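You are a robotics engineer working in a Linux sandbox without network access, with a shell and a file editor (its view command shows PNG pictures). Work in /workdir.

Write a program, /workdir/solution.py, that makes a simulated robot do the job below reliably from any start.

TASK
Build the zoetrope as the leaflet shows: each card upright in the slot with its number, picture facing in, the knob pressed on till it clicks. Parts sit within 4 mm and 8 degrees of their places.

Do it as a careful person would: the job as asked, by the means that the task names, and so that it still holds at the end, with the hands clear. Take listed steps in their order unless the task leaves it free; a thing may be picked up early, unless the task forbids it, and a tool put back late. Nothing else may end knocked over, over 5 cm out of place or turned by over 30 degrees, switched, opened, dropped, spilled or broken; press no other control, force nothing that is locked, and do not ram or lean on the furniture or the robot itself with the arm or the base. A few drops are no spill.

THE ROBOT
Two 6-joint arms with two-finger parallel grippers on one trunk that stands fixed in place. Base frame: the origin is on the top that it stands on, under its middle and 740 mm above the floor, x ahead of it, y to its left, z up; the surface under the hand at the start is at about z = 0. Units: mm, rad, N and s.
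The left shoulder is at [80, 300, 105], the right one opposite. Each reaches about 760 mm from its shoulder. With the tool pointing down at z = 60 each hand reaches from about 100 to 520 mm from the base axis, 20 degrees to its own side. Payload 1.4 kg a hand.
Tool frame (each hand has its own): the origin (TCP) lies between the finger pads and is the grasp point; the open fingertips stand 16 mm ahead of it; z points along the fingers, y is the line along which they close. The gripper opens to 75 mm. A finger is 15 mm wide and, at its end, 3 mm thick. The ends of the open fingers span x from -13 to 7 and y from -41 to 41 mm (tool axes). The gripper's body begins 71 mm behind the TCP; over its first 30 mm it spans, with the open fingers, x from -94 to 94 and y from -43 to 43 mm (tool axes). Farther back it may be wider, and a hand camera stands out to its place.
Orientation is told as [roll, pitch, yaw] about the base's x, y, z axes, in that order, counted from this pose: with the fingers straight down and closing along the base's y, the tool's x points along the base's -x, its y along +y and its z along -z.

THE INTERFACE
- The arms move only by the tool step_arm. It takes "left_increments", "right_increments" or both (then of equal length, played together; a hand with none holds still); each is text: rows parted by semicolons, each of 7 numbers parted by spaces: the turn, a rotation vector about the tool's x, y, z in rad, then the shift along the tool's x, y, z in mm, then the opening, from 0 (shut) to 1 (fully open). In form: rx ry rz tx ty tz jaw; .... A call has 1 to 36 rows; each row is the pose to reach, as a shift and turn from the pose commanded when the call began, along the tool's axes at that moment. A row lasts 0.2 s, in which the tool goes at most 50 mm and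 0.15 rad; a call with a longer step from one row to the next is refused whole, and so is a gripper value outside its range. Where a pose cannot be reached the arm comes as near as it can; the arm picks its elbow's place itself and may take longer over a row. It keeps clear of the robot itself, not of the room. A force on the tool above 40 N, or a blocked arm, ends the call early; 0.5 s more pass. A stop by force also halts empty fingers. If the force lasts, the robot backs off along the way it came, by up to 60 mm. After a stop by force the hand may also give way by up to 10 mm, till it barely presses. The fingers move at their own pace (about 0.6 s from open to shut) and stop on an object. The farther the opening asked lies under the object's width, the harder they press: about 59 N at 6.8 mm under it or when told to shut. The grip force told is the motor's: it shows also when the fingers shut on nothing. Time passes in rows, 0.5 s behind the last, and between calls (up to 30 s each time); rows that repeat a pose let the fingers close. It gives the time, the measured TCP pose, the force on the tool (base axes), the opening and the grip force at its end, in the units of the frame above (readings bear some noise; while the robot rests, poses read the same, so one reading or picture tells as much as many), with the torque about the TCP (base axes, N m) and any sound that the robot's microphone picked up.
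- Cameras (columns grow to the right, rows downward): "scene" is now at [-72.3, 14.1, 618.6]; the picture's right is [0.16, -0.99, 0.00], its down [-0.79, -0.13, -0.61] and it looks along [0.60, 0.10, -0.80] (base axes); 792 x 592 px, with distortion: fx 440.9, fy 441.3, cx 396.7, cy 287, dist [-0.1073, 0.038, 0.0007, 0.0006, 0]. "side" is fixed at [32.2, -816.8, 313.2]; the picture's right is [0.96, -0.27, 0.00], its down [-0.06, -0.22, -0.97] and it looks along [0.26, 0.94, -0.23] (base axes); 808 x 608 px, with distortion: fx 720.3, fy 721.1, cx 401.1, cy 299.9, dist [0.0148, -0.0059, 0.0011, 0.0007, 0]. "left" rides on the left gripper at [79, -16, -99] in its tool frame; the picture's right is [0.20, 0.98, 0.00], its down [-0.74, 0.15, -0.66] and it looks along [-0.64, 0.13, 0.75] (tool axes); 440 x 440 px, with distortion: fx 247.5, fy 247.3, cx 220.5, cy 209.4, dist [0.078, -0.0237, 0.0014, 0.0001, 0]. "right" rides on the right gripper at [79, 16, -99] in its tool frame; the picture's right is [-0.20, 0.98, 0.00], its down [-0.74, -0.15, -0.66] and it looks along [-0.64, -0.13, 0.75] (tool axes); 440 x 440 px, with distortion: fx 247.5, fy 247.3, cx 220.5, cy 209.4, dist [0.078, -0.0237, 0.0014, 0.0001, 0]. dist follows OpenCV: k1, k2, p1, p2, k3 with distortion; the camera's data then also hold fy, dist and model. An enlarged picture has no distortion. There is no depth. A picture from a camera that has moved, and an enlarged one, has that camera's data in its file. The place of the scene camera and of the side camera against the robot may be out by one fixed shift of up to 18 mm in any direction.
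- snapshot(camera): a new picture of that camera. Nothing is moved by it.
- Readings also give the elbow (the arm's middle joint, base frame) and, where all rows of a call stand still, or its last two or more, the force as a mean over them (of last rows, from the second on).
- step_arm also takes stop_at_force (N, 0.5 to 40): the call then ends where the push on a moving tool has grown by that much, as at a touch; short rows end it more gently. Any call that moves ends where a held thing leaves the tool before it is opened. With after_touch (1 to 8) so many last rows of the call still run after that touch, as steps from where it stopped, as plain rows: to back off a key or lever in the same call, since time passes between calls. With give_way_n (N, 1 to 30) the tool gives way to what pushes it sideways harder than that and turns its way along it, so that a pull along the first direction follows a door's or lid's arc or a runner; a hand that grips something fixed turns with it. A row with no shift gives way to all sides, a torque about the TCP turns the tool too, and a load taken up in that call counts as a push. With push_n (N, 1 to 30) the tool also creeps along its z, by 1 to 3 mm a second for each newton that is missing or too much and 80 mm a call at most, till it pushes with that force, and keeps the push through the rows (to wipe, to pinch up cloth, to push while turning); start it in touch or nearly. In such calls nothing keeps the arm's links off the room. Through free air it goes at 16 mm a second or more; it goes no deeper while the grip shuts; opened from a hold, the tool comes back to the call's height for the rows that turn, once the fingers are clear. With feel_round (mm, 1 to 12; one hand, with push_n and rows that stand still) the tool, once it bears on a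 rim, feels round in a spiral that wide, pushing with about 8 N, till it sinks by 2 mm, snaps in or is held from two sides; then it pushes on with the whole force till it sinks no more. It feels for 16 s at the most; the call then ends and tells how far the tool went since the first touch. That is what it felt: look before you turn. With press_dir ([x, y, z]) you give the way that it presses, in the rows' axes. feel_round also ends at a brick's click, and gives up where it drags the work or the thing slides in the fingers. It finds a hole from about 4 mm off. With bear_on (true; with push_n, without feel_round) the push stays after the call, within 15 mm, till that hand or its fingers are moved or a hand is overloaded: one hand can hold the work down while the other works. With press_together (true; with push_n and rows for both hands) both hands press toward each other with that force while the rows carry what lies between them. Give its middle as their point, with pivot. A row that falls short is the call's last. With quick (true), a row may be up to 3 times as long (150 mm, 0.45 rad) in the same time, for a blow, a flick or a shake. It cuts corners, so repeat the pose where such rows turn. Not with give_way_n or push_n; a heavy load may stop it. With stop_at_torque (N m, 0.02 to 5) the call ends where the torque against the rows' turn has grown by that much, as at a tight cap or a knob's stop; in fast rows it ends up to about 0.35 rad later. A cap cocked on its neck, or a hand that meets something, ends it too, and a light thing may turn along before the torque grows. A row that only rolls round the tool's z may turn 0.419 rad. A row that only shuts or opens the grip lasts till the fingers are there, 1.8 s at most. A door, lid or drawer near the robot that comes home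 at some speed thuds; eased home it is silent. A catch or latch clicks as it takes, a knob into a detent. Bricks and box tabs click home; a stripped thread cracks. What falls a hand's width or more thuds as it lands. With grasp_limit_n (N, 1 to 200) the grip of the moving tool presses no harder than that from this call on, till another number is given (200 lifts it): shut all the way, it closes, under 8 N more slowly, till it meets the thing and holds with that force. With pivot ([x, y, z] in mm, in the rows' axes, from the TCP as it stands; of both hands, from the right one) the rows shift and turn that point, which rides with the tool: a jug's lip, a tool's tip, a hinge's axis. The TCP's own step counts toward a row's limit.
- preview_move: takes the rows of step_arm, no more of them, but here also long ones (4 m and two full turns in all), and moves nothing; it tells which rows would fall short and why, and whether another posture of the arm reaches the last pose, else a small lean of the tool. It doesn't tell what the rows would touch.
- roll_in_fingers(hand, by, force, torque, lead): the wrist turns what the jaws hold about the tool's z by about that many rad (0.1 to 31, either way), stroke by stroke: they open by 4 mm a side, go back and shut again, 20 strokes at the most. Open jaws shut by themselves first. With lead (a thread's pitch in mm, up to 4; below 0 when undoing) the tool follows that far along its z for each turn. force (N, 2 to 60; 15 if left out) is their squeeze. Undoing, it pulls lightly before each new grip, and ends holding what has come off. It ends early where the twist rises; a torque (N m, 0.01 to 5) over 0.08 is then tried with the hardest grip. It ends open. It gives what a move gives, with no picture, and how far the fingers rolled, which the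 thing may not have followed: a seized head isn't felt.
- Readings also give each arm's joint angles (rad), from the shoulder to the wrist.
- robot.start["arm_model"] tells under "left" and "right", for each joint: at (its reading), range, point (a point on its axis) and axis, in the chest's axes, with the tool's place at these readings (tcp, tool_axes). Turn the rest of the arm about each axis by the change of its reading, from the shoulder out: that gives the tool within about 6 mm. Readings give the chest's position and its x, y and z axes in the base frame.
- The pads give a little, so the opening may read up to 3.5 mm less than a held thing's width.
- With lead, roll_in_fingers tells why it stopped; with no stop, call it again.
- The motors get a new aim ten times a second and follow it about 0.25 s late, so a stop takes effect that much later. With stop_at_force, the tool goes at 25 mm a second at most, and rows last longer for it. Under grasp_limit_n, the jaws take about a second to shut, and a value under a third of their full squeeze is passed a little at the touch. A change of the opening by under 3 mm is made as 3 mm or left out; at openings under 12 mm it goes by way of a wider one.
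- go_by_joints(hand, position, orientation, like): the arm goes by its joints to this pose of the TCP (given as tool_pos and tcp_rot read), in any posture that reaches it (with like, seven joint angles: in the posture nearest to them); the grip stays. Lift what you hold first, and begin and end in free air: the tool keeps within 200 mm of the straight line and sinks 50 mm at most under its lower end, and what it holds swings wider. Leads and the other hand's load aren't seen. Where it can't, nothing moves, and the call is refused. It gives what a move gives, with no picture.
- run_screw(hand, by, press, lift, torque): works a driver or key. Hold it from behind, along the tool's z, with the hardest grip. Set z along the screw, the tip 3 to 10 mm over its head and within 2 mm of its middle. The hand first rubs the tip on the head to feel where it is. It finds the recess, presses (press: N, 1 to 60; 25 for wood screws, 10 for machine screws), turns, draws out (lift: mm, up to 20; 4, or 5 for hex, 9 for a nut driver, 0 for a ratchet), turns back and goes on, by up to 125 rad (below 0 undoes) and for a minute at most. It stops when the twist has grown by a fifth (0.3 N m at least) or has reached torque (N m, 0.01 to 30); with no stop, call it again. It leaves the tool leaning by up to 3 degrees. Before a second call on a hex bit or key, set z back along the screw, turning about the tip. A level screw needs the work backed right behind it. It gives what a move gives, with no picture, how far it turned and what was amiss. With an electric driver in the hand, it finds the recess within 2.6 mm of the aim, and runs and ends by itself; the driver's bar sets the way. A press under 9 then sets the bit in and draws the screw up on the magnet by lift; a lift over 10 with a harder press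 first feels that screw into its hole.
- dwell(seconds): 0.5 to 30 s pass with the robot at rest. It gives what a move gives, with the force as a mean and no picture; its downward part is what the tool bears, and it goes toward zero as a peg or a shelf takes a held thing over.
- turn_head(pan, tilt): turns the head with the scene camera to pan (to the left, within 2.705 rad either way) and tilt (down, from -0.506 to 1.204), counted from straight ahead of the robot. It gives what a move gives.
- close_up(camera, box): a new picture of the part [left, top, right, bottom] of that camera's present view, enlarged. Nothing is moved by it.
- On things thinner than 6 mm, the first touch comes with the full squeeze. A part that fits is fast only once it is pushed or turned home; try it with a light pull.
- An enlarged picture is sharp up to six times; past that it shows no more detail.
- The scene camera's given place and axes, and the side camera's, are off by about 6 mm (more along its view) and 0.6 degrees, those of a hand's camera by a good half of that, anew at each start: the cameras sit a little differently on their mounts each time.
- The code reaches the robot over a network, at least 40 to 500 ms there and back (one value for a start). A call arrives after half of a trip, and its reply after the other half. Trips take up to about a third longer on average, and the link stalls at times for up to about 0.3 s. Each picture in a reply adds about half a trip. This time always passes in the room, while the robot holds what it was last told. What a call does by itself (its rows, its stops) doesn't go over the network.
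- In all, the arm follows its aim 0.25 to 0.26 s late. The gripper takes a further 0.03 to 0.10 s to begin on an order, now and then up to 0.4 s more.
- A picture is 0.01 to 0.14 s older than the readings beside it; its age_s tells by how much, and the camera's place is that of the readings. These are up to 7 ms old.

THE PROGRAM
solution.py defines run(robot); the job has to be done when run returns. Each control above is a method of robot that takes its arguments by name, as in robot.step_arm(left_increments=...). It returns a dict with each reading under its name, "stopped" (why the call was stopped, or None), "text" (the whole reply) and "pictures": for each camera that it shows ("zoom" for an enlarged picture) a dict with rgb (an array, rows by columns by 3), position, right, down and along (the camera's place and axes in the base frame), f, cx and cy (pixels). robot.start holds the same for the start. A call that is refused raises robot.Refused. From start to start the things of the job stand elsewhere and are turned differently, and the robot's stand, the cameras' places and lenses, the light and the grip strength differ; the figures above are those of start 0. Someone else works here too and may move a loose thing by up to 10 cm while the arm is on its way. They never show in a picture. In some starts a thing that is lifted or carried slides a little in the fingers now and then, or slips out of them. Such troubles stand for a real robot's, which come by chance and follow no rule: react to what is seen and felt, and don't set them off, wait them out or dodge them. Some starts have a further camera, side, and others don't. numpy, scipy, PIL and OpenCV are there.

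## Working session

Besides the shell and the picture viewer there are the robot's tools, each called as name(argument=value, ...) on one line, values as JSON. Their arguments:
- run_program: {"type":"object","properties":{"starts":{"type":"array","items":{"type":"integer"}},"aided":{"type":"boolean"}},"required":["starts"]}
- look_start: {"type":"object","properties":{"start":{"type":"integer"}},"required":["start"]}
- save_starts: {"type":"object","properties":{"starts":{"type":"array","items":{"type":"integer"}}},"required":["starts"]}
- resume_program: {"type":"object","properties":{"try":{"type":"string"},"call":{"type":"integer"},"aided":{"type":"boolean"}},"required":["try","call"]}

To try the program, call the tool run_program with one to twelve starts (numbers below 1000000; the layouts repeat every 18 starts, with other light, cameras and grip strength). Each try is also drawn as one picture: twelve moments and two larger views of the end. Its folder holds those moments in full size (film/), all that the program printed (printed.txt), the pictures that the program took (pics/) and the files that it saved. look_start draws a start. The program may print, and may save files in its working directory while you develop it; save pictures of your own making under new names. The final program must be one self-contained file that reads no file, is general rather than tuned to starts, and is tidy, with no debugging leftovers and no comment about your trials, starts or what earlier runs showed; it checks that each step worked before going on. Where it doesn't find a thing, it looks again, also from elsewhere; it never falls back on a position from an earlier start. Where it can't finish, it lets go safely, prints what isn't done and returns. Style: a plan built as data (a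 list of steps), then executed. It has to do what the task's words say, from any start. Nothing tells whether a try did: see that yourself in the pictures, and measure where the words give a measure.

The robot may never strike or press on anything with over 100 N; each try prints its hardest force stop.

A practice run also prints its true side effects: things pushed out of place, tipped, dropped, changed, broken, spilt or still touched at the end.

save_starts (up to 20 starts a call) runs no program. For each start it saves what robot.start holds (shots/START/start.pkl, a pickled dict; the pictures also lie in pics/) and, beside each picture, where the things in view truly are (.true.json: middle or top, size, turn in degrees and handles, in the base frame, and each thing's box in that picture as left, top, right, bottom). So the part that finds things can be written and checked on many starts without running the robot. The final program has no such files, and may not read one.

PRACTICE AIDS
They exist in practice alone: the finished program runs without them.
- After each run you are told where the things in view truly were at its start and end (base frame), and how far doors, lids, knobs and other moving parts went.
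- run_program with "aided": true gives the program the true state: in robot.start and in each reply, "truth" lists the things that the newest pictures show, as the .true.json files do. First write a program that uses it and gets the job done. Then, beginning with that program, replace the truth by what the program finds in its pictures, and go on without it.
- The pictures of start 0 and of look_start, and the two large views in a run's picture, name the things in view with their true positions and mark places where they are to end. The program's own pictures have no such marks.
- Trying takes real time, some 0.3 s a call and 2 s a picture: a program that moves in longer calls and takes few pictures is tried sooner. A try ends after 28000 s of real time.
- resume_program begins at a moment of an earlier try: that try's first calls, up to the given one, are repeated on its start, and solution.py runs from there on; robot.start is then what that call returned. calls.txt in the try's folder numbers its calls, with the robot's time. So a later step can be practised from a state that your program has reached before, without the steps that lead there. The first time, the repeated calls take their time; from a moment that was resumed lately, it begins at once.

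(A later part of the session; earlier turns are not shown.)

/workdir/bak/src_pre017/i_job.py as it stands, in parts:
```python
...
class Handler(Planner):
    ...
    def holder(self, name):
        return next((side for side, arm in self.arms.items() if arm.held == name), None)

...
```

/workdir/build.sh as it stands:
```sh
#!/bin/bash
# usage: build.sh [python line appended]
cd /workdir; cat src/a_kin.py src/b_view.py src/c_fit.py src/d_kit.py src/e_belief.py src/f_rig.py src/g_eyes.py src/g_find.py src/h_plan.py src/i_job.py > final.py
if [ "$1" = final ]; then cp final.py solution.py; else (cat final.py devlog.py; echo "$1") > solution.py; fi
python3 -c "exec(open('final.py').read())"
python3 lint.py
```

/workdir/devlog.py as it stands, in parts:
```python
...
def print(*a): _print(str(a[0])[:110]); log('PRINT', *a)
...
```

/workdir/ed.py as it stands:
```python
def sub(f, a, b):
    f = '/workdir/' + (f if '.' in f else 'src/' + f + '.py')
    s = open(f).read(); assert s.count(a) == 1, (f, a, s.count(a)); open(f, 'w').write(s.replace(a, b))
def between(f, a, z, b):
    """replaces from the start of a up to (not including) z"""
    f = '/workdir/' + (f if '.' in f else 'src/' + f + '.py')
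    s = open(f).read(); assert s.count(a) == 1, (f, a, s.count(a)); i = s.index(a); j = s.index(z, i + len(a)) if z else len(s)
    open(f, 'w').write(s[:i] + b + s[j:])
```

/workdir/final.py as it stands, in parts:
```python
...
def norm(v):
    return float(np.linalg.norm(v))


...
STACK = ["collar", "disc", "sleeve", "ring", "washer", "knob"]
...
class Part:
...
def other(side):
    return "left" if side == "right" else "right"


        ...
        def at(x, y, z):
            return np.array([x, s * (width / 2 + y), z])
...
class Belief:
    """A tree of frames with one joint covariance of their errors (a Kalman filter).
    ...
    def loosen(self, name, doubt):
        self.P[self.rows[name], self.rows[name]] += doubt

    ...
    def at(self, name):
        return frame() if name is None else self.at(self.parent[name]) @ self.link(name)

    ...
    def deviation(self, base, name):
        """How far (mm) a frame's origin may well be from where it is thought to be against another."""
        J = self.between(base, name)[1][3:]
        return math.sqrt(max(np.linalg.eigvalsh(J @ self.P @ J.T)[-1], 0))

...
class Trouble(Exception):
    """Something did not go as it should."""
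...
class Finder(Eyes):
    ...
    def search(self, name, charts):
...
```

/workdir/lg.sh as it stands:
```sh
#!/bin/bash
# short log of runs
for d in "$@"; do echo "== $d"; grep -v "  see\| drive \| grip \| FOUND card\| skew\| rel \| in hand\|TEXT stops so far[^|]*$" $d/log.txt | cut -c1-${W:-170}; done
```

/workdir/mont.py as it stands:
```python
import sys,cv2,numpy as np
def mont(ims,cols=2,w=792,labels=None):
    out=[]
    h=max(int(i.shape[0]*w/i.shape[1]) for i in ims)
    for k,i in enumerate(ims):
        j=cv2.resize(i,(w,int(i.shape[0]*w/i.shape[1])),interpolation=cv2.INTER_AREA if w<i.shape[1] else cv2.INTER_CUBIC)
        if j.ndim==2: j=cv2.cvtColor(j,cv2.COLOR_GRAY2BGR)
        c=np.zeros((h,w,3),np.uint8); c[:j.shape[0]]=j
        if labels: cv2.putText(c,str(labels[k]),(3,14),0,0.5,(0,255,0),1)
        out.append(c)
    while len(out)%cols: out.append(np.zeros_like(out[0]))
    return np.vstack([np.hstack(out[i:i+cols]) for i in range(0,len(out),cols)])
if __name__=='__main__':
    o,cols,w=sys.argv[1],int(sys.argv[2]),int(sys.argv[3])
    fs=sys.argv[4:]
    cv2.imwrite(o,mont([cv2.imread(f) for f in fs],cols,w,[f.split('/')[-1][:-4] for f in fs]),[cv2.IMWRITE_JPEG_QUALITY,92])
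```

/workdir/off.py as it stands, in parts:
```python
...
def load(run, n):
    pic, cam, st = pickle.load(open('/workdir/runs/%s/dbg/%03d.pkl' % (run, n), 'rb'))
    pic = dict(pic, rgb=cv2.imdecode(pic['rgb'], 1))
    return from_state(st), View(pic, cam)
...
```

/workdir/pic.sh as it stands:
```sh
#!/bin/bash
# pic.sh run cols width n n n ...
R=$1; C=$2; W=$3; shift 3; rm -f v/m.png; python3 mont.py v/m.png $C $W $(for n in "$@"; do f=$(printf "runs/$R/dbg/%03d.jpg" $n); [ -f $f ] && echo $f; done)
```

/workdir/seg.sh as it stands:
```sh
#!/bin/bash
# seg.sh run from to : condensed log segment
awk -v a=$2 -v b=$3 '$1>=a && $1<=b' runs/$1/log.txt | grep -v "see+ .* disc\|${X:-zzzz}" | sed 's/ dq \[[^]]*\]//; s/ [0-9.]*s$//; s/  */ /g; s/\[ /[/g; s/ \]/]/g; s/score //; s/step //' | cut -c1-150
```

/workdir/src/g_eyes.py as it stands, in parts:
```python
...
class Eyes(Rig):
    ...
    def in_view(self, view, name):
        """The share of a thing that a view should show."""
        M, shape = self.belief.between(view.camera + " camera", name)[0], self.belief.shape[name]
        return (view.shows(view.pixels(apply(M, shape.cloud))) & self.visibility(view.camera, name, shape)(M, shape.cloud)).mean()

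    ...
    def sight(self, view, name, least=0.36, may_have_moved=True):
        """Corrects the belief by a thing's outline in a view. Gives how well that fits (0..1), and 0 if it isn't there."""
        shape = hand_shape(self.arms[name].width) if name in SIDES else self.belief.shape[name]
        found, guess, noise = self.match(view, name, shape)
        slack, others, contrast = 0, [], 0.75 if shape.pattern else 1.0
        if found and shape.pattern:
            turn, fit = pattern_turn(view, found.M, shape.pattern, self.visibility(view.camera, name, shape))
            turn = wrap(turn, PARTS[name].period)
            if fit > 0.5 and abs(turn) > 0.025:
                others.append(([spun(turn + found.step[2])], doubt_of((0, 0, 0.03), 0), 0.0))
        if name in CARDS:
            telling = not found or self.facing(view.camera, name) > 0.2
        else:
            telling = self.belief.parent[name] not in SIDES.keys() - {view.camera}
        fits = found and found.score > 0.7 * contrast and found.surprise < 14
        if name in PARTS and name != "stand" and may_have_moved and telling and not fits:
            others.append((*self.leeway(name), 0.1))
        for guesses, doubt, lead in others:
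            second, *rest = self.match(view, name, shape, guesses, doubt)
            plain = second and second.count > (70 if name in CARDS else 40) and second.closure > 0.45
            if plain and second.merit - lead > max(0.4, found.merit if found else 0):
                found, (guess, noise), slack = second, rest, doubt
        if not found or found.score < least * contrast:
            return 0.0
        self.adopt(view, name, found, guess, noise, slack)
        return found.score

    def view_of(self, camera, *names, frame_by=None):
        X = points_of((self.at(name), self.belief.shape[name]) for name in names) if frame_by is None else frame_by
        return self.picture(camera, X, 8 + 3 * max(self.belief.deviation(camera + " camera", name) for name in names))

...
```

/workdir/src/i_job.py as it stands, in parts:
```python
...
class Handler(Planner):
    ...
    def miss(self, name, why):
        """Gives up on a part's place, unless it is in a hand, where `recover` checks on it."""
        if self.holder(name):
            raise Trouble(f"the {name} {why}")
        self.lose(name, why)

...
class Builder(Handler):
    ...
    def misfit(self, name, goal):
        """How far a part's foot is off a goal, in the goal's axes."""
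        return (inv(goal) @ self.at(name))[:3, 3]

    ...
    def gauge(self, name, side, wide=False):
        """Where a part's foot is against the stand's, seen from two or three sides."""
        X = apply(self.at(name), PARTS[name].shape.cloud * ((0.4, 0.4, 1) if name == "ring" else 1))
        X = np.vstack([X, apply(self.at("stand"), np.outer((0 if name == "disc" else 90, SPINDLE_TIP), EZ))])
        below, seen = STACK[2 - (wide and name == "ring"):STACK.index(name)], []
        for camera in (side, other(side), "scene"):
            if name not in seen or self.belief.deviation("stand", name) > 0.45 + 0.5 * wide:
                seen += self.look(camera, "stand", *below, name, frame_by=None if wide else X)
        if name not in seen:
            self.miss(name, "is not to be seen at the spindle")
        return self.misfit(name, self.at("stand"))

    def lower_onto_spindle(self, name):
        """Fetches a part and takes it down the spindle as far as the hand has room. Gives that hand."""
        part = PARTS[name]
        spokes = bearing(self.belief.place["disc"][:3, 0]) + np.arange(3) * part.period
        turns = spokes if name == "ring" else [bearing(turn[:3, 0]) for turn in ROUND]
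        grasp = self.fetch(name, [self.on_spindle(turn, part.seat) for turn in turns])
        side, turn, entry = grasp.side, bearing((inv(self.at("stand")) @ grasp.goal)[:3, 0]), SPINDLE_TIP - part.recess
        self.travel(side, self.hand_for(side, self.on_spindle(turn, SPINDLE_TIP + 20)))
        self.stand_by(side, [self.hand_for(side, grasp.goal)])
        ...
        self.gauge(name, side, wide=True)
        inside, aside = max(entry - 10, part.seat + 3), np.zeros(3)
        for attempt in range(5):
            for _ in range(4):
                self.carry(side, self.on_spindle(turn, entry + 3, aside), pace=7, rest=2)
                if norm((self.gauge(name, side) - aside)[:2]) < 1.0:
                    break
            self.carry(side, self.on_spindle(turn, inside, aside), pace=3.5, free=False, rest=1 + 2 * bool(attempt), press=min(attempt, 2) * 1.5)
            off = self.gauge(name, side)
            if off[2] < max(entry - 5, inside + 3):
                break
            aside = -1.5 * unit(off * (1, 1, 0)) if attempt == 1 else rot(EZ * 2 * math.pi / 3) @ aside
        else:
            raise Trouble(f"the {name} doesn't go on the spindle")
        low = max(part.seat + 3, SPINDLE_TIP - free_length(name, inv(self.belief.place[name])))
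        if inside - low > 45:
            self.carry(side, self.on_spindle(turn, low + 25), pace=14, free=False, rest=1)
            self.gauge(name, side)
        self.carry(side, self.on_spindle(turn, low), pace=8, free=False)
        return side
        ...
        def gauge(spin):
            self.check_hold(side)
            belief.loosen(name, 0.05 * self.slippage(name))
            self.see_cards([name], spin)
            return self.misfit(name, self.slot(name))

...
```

```bash
cd /workdir && for r in 58 60 64; do grep -A12 "BEAR.*None" runs/027_start$r/log.txt | grep -v " see" | sed 's/ dq \[[^]]*\]//; s/ [0-9.]*s$//; s/  */ /g' | cut -c1-110; done; W=150 ./lg.sh runs/027_start60 | tail -12;  W=150 ./lg.sh runs/027_start13 | sed -n '/PICK ring/,$p' | head -5; n=$(grep "PICK ring" runs/027_start13/log.txt | awk '{print $1}'); X="stand\|board\|card" ./seg.sh 027_start13 $n $((n+32)) | cut -c1-110
```

```text
202 BEAR left None tilt 35
202 rel knob [ -0. 0. 133.2] r[-0.1 -0. -0. ] 1.46
203 drive left by [-0. -0. -2.7] short [-1.3 0.7 0.4] F [-0.3, -1.4, 11.2] w 0.0
204 drive left by [-1.3 0.7 0.4] short [-2.4 1.9 1.5] F [-4.4, 3.1, 11.0] w 0.0
205 drive left by [-2.4 1.9 1.5] short [-3. 2.1 2.8] F [-4.7, 1.8, 17.2] w 0.0
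206 TEXT heard: snap ['stopped', 'text', 'heard', 'pictures']
206 drive left by [-3. 2.1 2.8] short [-2.9 2.1 6.3] F [-3.0, 1.9, 19.6] w 0.0
207 drive left by [0. 0. 1.5] short [-2.2 1.6 -4.8] F [-4.4, 2.9, 5.0] w 0.0
208 drive left by [ 0.3 0.1 30. ] short [-1.3 0.1 0.3] F [-4.2, 3.0, -3.7] w 0.0
241 BEAR right None tilt 35
241 rel knob [ 0. 0. 132.7] r[ 0.1 -0.2 0. ] 1.46
242 drive right by [-0. 0. -2.2] short [-2.3 -1. 0.1] F [-1.1, -0.3, 7.6] w 0.0
243 drive right by [-2.3 -1. 0.1] short [-2.4 -1.6 1.1] F [-1.3, -0.7, 13.5] w 0.0
244 drive right by [-2.4 -1.6 1.1] short [-3.1 -0.9 2.1] F [-2.0, -0.4, 17.4] w 0.0
245 TEXT heard: snap ['stopped', 'text', 'heard', 'pictures']
245 drive right by [-3.1 -0.9 2.1] short [-3.1 -1.7 5.8] F [-4.1, -1.5, 17.1] w 0.0
246 drive right by [ 0. -0. 1.5] short [-2.4 -2. -3.8] F [-4.3, -2.3, 2.0] w 0.0
247 drive right by [ 0.1 -0.2 30. ] short [-0.2 -1.6 -0.8] F [-4.2, -1.1, -3.1] w 0.0
263 BEAR left None tilt 35
263 rel knob [ 0. -0. 133.4] r[ 0.2 -0.1 -0. ] 1.18
264 drive left by [-0. -0. -2.9] short [-1.7 -0.1 -0.3] F [-0.6, -0.3, 10.0] w 0.0
265 drive left by [-1.7 -0.1 -0.3] short [-1.7 0.4 0.7] F [-1.8, 0.9, 15.2] w 0.0
266 TEXT heard: snap ['stopped', 'text', 'heard', 'pictures']
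266 drive left by [-1.7 0.4 0.7] short [-1.9 0.9 3.2] F [-3.2, 1.5, 17.4] w 0.0
267 drive left by [0. 0. 1.5] short [-2. 0.3 -2.2] F [-4.3, 0.2, 1.8] w 0.0
268 drive left by [ 0.3 0. 30. ] short [-0. 0.2 0.8] F [3.4, -0.8, 3.0] w 0.0
191 PICK knob right  cost 5.7 lean 45 at [ 112.1 -149.6    6.8] q [ 0.9  0.2  2.1  1.1  0.2 -0.4] to [ 361.5 -169.7  140.4] [ 0.3 -0.3  2.1  0.6  0.1 
193 PRINT press the knob on till it clicks: the right arm has no clear way
194 PICK knob left  cost 8.6 lean 45 at [ 112.1 -149.6    6.8] q [-1.1  0.7  1.5  1.  -0.4  1.6] to [ 361.5 -169.7  140.4] [-1.   0.6  1.   0.8 -0.1 -
196 PRINT press the knob on till it clicks: the left arm has no clear way
196 PICK knob right  cost 9.6 lean 45 at [ 112.1 -149.6    6.8] q [ 0.9  0.3  2.1  1.2  0.1 -0.6] to [ 361.5 -169.7  140.4] [ 0.3 -0.3  2.1  0.6  0.1 
196 PRINT press the knob on till it clicks: the right arm has no clear way
196 PICK knob left  cost 10.9 lean 55 at [ 112.1 -149.6    6.8] q [-1.2  0.5  1.7  0.7 -0.3  1.6] to [ 361.5 -169.7  140.4] [-1.   0.4  1.4  0.4 -0.1 
232 BEAR left knob tilt 56
241 BEAR right None tilt 35
245 TEXT heard: snap ['stopped', 'text', 'heard', 'pictures']
248 SAVED 23 real 651 sim 354 cpu 37
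250 END
155 PICK ring left  cost 4.5 lean 30 at [388.1 171.5  10.1] q [-0.4  0.1  2.1  0.5  0.2  0.4] to [313.  -18.2 108.7] [-0.9  0.2  1.6  0.8 -0.1 -0.1]
184 PRINT put the ring on the spindle: the ring is not to be seen at the spindle
235 PRINT put the ring on the spindle: the ring is nowhere to be seen
283 PRINT put the ring on the spindle: the ring is nowhere to be seen
331 PRINT put the ring on the spindle: the ring is nowhere to be seen
155 see left sleeve 0.59/0.58 n 123 sur 0.4 [-0.2 0. -0.7] [-0.2 -0.3 -0.]
155 see+ left sleeve 0.61/0.63 n 123 sur 8.3 [0.1 -0.2 0.3] [-2.6 -3.3 -0.]
155 rel sleeve [-0.1 -0. 71.2] r[-0.1 -0.2 0.] 0.61
155 SAVED 7 real 360 sim 190 cpu 19
155 PICK ring left cost 4.5 lean 30 at [388.1 171.5 10.1] q [-0.4 0.1 2.1 0.5 0.2 0.4] to [313. -18.2 108.7] [
156 drive right by [-86.7 97.7 0.] short [-0.7 2.8 0.4] F [0.9, 0.2, 2.2] w 74.9
157 drive left by [73.8 184. -105.1] short [-0.6 -2.1 1.3] F [3.1, -3.1, 0.5] w 41.0
158 see left ring 0.86/0.84 n 294 sur 0.6 [-0.2 1.3 0.7] [0.2 -0.2 0.4]
159 drive left by [-1.4 -1.5 -31.5] short [0.8 -0. 3.] F [1.7, -0.5, 1.6] w 41.0
160 see left ring 0.83/0.83 n 316 sur 2.1 [-0.5 -1.5 -0.2] [0.1 0. -0.2]
161 drive left by [0.3 -1.6 2.8] short [1.1 1. 0.8] F [0.2, 0.2, -3.7] w 41.0
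162 see left ring 0.83/0.84 n 317 sur 1.2 [0.1 -0.2 0.4] [-0.1 0. -0.1]
163 grip left 0 -> 25.0 37.8
164 drive left by [0.4 0.3 30.] short [0.5 -1. -0.6] F [0.6, -0.8, -3.7] w 25.0
165 see left ring 0.86/0.87 n 307 sur 0.3 [-0.1 -0.5 0.3] [-0.1 0. 0.1]
165 in hand [0. 1.2 0.2] r[0.1 0. -0.1]
166 drive left by [-70.8 -182.5 133.] short [-0.1 1.4 -0.5] F [3.5, -4.3, 3.4] w 25.0
167 drive right by [86.7 -95.1 0.2] short [-0.2 -0.9 -0.9] F [1.6, 0.6, 2.2] w 74.9
168 see left disc 0.37/0.19 n 109 sur 30.6 [-0.1 -5.6 -3.8] [-1.8 1.8 -0.7]
168 see left sleeve 0.21/0.11 n 26 sur 4.9 [0.1 -0.3 1.8] [0.5 0.5 0.2]
168 see+ left sleeve 0.49/0.40 n 38 sur 38.2 [-3. 0.1 2.] [3.3 -4.7 -0.2]
168 see left ring 0.79/0.71 n 307 sur 0.9 [0.1 -0.2 0.1] [-0.9 -0.5 -0.1]
169 see right disc 0.59/0.60 n 741 sur 8.0 [-1.2 -1.6 2.6] [1.1 -0.9 0.3]
169 see right sleeve 0.86/0.85 n 111 sur 5.6 [0.7 1.8 0.2] [0.9 -0.8 -0.1]
169 see right ring nothing
170 see scene disc 0.59/0.59 n 631 sur 1.5 [0.2 0.2 -0.6] [0.3 -0.1 0.1]
170 see scene sleeve 0.41/0.42 n 121 sur 1.5 [2.9 -0.3 -4.] [0.1 -0.2 0.1]
170 see+ scene sleeve 0.42/0.44 n 123 sur 4.4 [1.9 -0.3 -1.6] [-0.2 -2.6 -0.2]
170 see scene ring 0.31/0.25 n 250 sur 18.0 [2.1 0. 0.9] [0.4 1.2 -0.9]
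170 rel ring [-5.5 -2.1 166.1] r[1. -1.3 0.] 0.61
171 drive left by [5.5 2.2 -28.5] short [-1.3 -1.1 -2.3] F [2.3, -2.6, 1.5] w 25.0
172 see left sleeve 0.13/0.12 n 64 sur 8.7 [1. -1.6 3.3] [0.1 -0. 0.]
172 see+ left sleeve 0.15/0.16 n 81 sur 14.5 [-0.3 -0.4 29.8] [1.1 -0.5 0.]
172 see left ring 0.79/0.82 n 137 sur 2.6 [0.1 -0.1 0.1] [-0.1 -0.2 0.2]
173 see right sleeve 0.77/0.77 n 122 sur 3.4 [-0.7 -0.6 0.9] [0.3 0.3 0.1]
173 see right ring nothing
174 see scene sleeve 0.54/0.51 n 120 sur 2.7 [3.1 -0.4 -4.5] [-0.1 -0.4 0.1]
174 see+ scene sleeve 0.55/0.37 n 119 sur 1.6 [3.2 -0.4 -6.3] [-0.3 -0.5 -0.1]
174 see scene ring 0.50/0.41 n 254 sur 26.4 [3.3 1.3 -1.3] [-0.4 0.2 0.2]
174 rel ring [-0.1 1. 142.3] r[-1. 0. 0.] 0.62
175 drive left by [-0.2 -1.6 -17.4] short [-7.3 7.3 -4.2] F [1.8, -0.8, 2.8] w 25.0
176 see left sleeve 0.18/0.16 n 63 sur 12.0 [0.3 -0.7 3.5] [0.4 -0.1 0.]
176 see+ left sleeve 0.26/0.08 n 76 sur 13.8 [0.1 -0.1 29.4] [-0.1 0.3 0.]
176 see left ring 0.05/0.07 n 135 sur 0.6 [0. 0. -0.1] [-0. 0. 0.]
176 see+ left ring 0.75/0.78 n 131 sur 1.0 [-0.9 1.1 1.] [2.4 2.1 0.9]
177 see right sleeve 0.88/0.88 n 34 sur 0.7 [0.6 1.2 -0.6] [0.1 0.1 0.]
177 see right ring 0.42/0.31 n 173 sur 23.5 [2.5 -0.9 -3.7] [0. 1.2 0.2]
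178 see scene sleeve 0.60/0.58 n 116 sur 3.3 [4. -0.4 -5.9] [-0.3 -0.1 0.]
178 see+ scene sleeve 0.60/0.59 n 116 sur 1.7 [3.7 -0.4 -5.7] [-0.4 0.2 -0.1]
178 see scene ring nothing
178 rel ring [8.8 -6.1 126.8] r[7.9 5.2 -0.] 0.57
179 drive left by [-11.4 9.1 -26.] short [-9.8 8.3 -8.3] F [5.3, -6.8, 1.3] w 25.0
180 grip left 38.0 -> 37.8 0.0
181 drive left by [0.6 0.4 30.5] short [0.7 0.8 -0.1] F [-2.1, 2.1, -2.6] w 37.8
182 see left disc 0.31/0.28 n 263 sur 18.5 [-1.5 5.4 0.8] [1.5 -0.3 0.1]
182 see left sleeve 0.63/0.63 n 42 sur 13.0 [2.4 -2.9 -2.4] [-0.2 0.5 -0.1]
182 see+ left sleeve 0.69/0.69 n 42 sur 6.4 [2.1 -2.5 -3.9] [0.7 0.7 0.5]
182 see left ring 0.04/0.05 n 277 sur 1.6 [0.2 -0.2 0.8] [-0.6 0.3 0.4]
182 see+ left ring 0.06/0.08 n 216 sur 8.2 [-0.3 -0.4 -22.4] [0.9 0.4 -1.6]
183 see right disc 0.57/0.57 n 521 sur 1.4 [-0.2 -0.6 0.6] [0.1 0. -0.1]
183 see right sleeve 0.88/0.88 n 40 sur 8.6 [3.8 5.5 -2.9] [0. 0.1 -0.1]
183 see right ring 0.04/0.03 n 355 sur 1.7 [-0. 0. -3.1] [-0.1 -0.1 -1.2]
183 see+ right ring 0.04/0.04 n 346 sur 12.4 [-0.3 -0.1 -28.] [0.7 1.1 0.]
184 see scene disc 0.46/0.45 n 494 sur 0.6 [0.1 0.2 -0.2] [0.1 -0. 0.1]
184 see scene sleeve 0.88/0.88 n 23 sur 1.9 [4.1 -0.2 -5.6] [-0.1 0. 0.]
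184 see scene ring 0.06/0.06 n 261 sur 2.1 [0.3 -0.1 2.9] [0.1 0.4 0.3]
184 see+ scene ring 0.07/0.08 n 300 sur 9.9 [-0.3 -0.4 -24.3] [-0.4 -1.1 1.7]
184 PRINT put the ring on the spindle: the ring is not to be seen at the spindle
185 drive left by [0.6 0.4 35.] short [1.2 -0.1 1.9] F [-4.2, 4.0, -3.5] w 37.8
186 see scene ring 0.06/0.06 n 315 sur 2.3 [0.3 -0.1 3.1] [0.1 0.3 0.3]
186 see+ scene ring 0.05/0.05 n 319 sur 0.5 [-0.2 -0. 5.4] [-0. -0.3 0.7]
187 see left ring 0.03/0.02 n 219 sur 1.0 [-0.1 0.5 -1.2] [-0.2 -0.3 0.9]
187 see+ left ring 0.06/0.05 n 204 sur 2.2 [0.2 -1.1 -9.9] [-0.1 -0. -0.]
```

```bash
cd /workdir && ./seg.sh 027_start13 168 178 | grep stand | cut -c1-110; ./pic.sh 027_start13 3 530 168 169 173
```

```text
168 see left stand 0.71/0.71 n 21 sur 1.7 [2.5 1.9 -0.] [-0.2 0.2 0.]
169 see right stand 0.81/0.79 n 126 sur 1.5 [1.4 1.7 -3.2] [-0.6 0.4 -0.]
170 see scene stand 0.82/0.68 n 77 sur 1.2 [-0. -0.1 -0.1] [0.1 -0.1 0.]
172 see left stand 0.68/0.68 n 29 sur 3.1 [2.2 1.5 -0.1] [0.1 -0.2 0.]
173 see right stand nothing
174 see scene stand 0.86/0.86 n 41 sur 1.4 [-0.1 -0.3 0.1] [0. -0. 0.]
176 see left stand 0.62/0.49 n 39 sur 3.5 [-0.8 -0.1 0.2] [0.2 -0.3 0.]
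177 see right stand 0.96/0.96 n 35 sur 0.7 [0.2 0.4 -0.3] [-0.1 -0. -0.]
178 see scene stand 0.85/0.85 n 47 sur 0.5 [0. -0.1 -0.] [0.1 -0. 0.]
```

View /workdir/v/m.png

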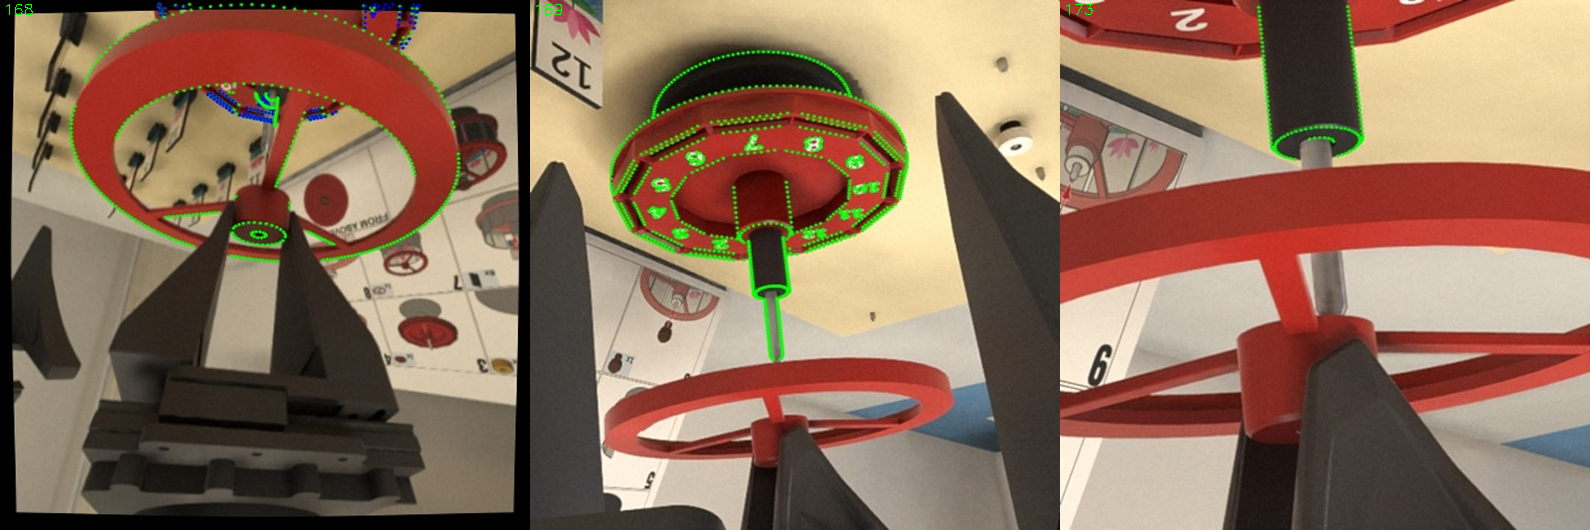

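```bash
cd /workdir && python3 - <<'E'
from ed import *
between('src/i_job.py','''        below, seen = STACK[2''','''    def lower_onto_spindle''','''        below, seen = STACK[2 - (wide and name == "ring"):STACK.index(name)], False
        for camera in (other(side), "scene", side) if name == "ring" else (side, other(side), "scene"):
            if seen and self.belief.deviation("stand", name) < 0.45 + 0.5 * wide:
                break
            view = self.view_of(camera, "stand", *below, name, frame_by=None if wide else X)
            *_, fit = (self.sight(view, thing) for thing in ("stand", *below, name))
            if not fit and self.holder(name) not in (None, camera) and self.in_view(view, name) > 0.25:
                self.belief.loosen(side + " wrist", 2 * Belief.DRIFT)
                fit = self.sight(view, name, 0.55)
            seen |= bool(fit)
        if not seen:
            self.miss(name, "is not to be seen at the spindle")
        return self.misfit(name, self.at("stand"))

''')
sub('src/i_job.py','''            off = self.gauge(name, side)
            if off[2] < max''','''            off = self.gauge(name, side)
            if norm(off[:2]) > 5:
                raise Trouble(f"the {name} slid past the spindle")
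            if off[2] < max''')
sub('src/g_eyes.py','if not found or found.score < least * contrast:','if not found or found.score - 0.008 * max(found.surprise - 14, 0) < least * contrast:')
E
./build.sh "" && cat > t86.py <<'E'
from off import *
import off,sys
def replay(run,ns,name,side,wide):
    b,_=load(run,ns[0]); views={}
    for n in ns: v=load(run,n)[1]; views[v.camera]=v
    b.view_of=lambda c,*a,**k: views[c]
    old=b.sight
    def s(v,n,*a,**k):
        r=old(v,n,*a,**k); print(v.camera,n,'%.2f'%r,end='; '); return r
    b.sight=s
    print('\n',b.gauge(name,side,wide),b.belief.deviation('stand',name))
replay('027_start13',(168,169,170),'ring','left',True)
replay('027_start13',(172,173,174),'ring','left',False)
replay('027_start13',(176,177,178),'ring','left',False)
E
python3 t86.py; grep -h "rel \(collar\|disc\|sleeve\|ring\|washer\|knob\)" runs/02[067]*/log.txt | python3 -c "
import sys,re,collections,numpy as np
D=collections.defaultdict(list)
for l in sys.stdin:
    m=re.search(r'rel (\w+) \[(.*?)\]',l); v=np.array(m[2].split(),float)
    if 100<v[2]<134.9-4*(m[1]=='ring'): D[m[1]].append(np.hypot(*v[:2]))
for k,v in D.items(): print(k,len(v),np.sort(v)[-5:].round(1))
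"; grep "see scene board" runs/027_start13/log.txt | awk '$1>186' | head -3
```

```text
2551 lines; longest 152
right stand 0.81; right disc 0.59; right sleeve 0.86; right ring 0.81; scene stand 0.82; scene disc 0.62; scene sleeve 0.44; scene ring 0.68; 
 [  1.2  -1.4 160.9] 0.42561133600451334
right stand 0.76; right sleeve 0.78; right ring 0.81; scene stand 0.88; scene sleeve 0.53; scene ring 0.62; 
 [  6.1   0.4 135.1] 0.37350904391682116
right stand 0.96; right sleeve 0.73; right ring 0.00; right ring 0.00; scene stand 0.85; scene sleeve 0.60; scene ring 0.00; scene ring 0.00; left stand 0.56; left sleeve 0.00; left ring 0.76; 
 [ 12.8  -1.1 125.9] 1.5465065189872664
collar 16 [0.7 0.8 0.9 0.9 1. ]
disc 16 [0.5 0.5 0.6 0.6 0.8]
sleeve 20 [0.5 0.5 0.5 0.5 0.5]
ring 17 [ 0.6  0.6  0.8  2.2 10.7]
washer 28 [0.4 0.5 0.6 0.6 1.1]
knob 53 [0.6 0.9 1.  1.3 2.3]
191   see scene board score 0.90/0.89 n 304 sur 2.4 step [ 0.5 -0.  -0.1] [-0.   0.2 -0.1] 0.04s
196   see scene board score 0.88/0.88 n 515 sur 1.5 step [0.2 0.  0.2] [-0.   0.2 -0.1] 0.04s
228   see scene board score 0.88/0.88 n 404 sur 0.9 step [-1.7 -4.6 -1.9] [-0.   0.  -0.1] 0.03s
```

```bash
cd /workdir && ls && cat build.sh && wc -l src/*.py && df -h . | tail -1
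```

```text
bak
build.sh
crop.py
devlog.py
e1.py
e2.py
e3.py
e4.py
e5.py
ed.py
ends.py
fall.py
final.py
ins.py
lg.sh
lint.py
mont.py
off.py
ov.py
ov2.py
pic.sh
pics
runs
seg.sh
shots
solution.py
src
start0
sum.sh
t1.py
t10.py
t11.py
t12.py
t13.py
t14.py
t15.py
t16.py
t17.py
t18.py
t19.py
t2.py
t20.py
t3.py
t4.py
t40.py
t41.py
t42.py
t5.py
t50.py
t51.py
t6.py
t60.py
t61.py
t62.py
t63.py
t64.py
t65.py
t66.py
t7.py
t70.py
t71.py
t72.py
t73.py
t74.py
t8.py
t80.py
t81.py
t82.py
t83.py
t84.py
t85.py
t86.py
t9.py
v
x1.py
x2.py
x3.py
x4.py
x5.py
x6.py
x7.py
xlib.py
#!/bin/bash
# usage: build.sh [python line appended]
cd /workdir; cat src/a_kin.py src/b_view.py src/c_fit.py src/d_kit.py src/e_belief.py src/f_rig.py src/g_eyes.py src/g_find.py src/h_plan.py src/i_job.py > final.py
if [ "$1" = final ]; then cp final.py solution.py; else (cat final.py devlog.py; echo "$1") > solution.py; fi
python3 -c "exec(open('final.py').read())"
python3 lint.py
   147 src/a_kin.py
   246 src/b_view.py
   107 src/c_fit.py
   251 src/d_kit.py
   113 src/e_belief.py
   262 src/f_rig.py
   155 src/g_eyes.py
   335 src/g_find.py
   293 src/h_plan.py
   642 src/i_job.py
  2551 total
/dev/vda        252G   20G   63G  24% /
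```

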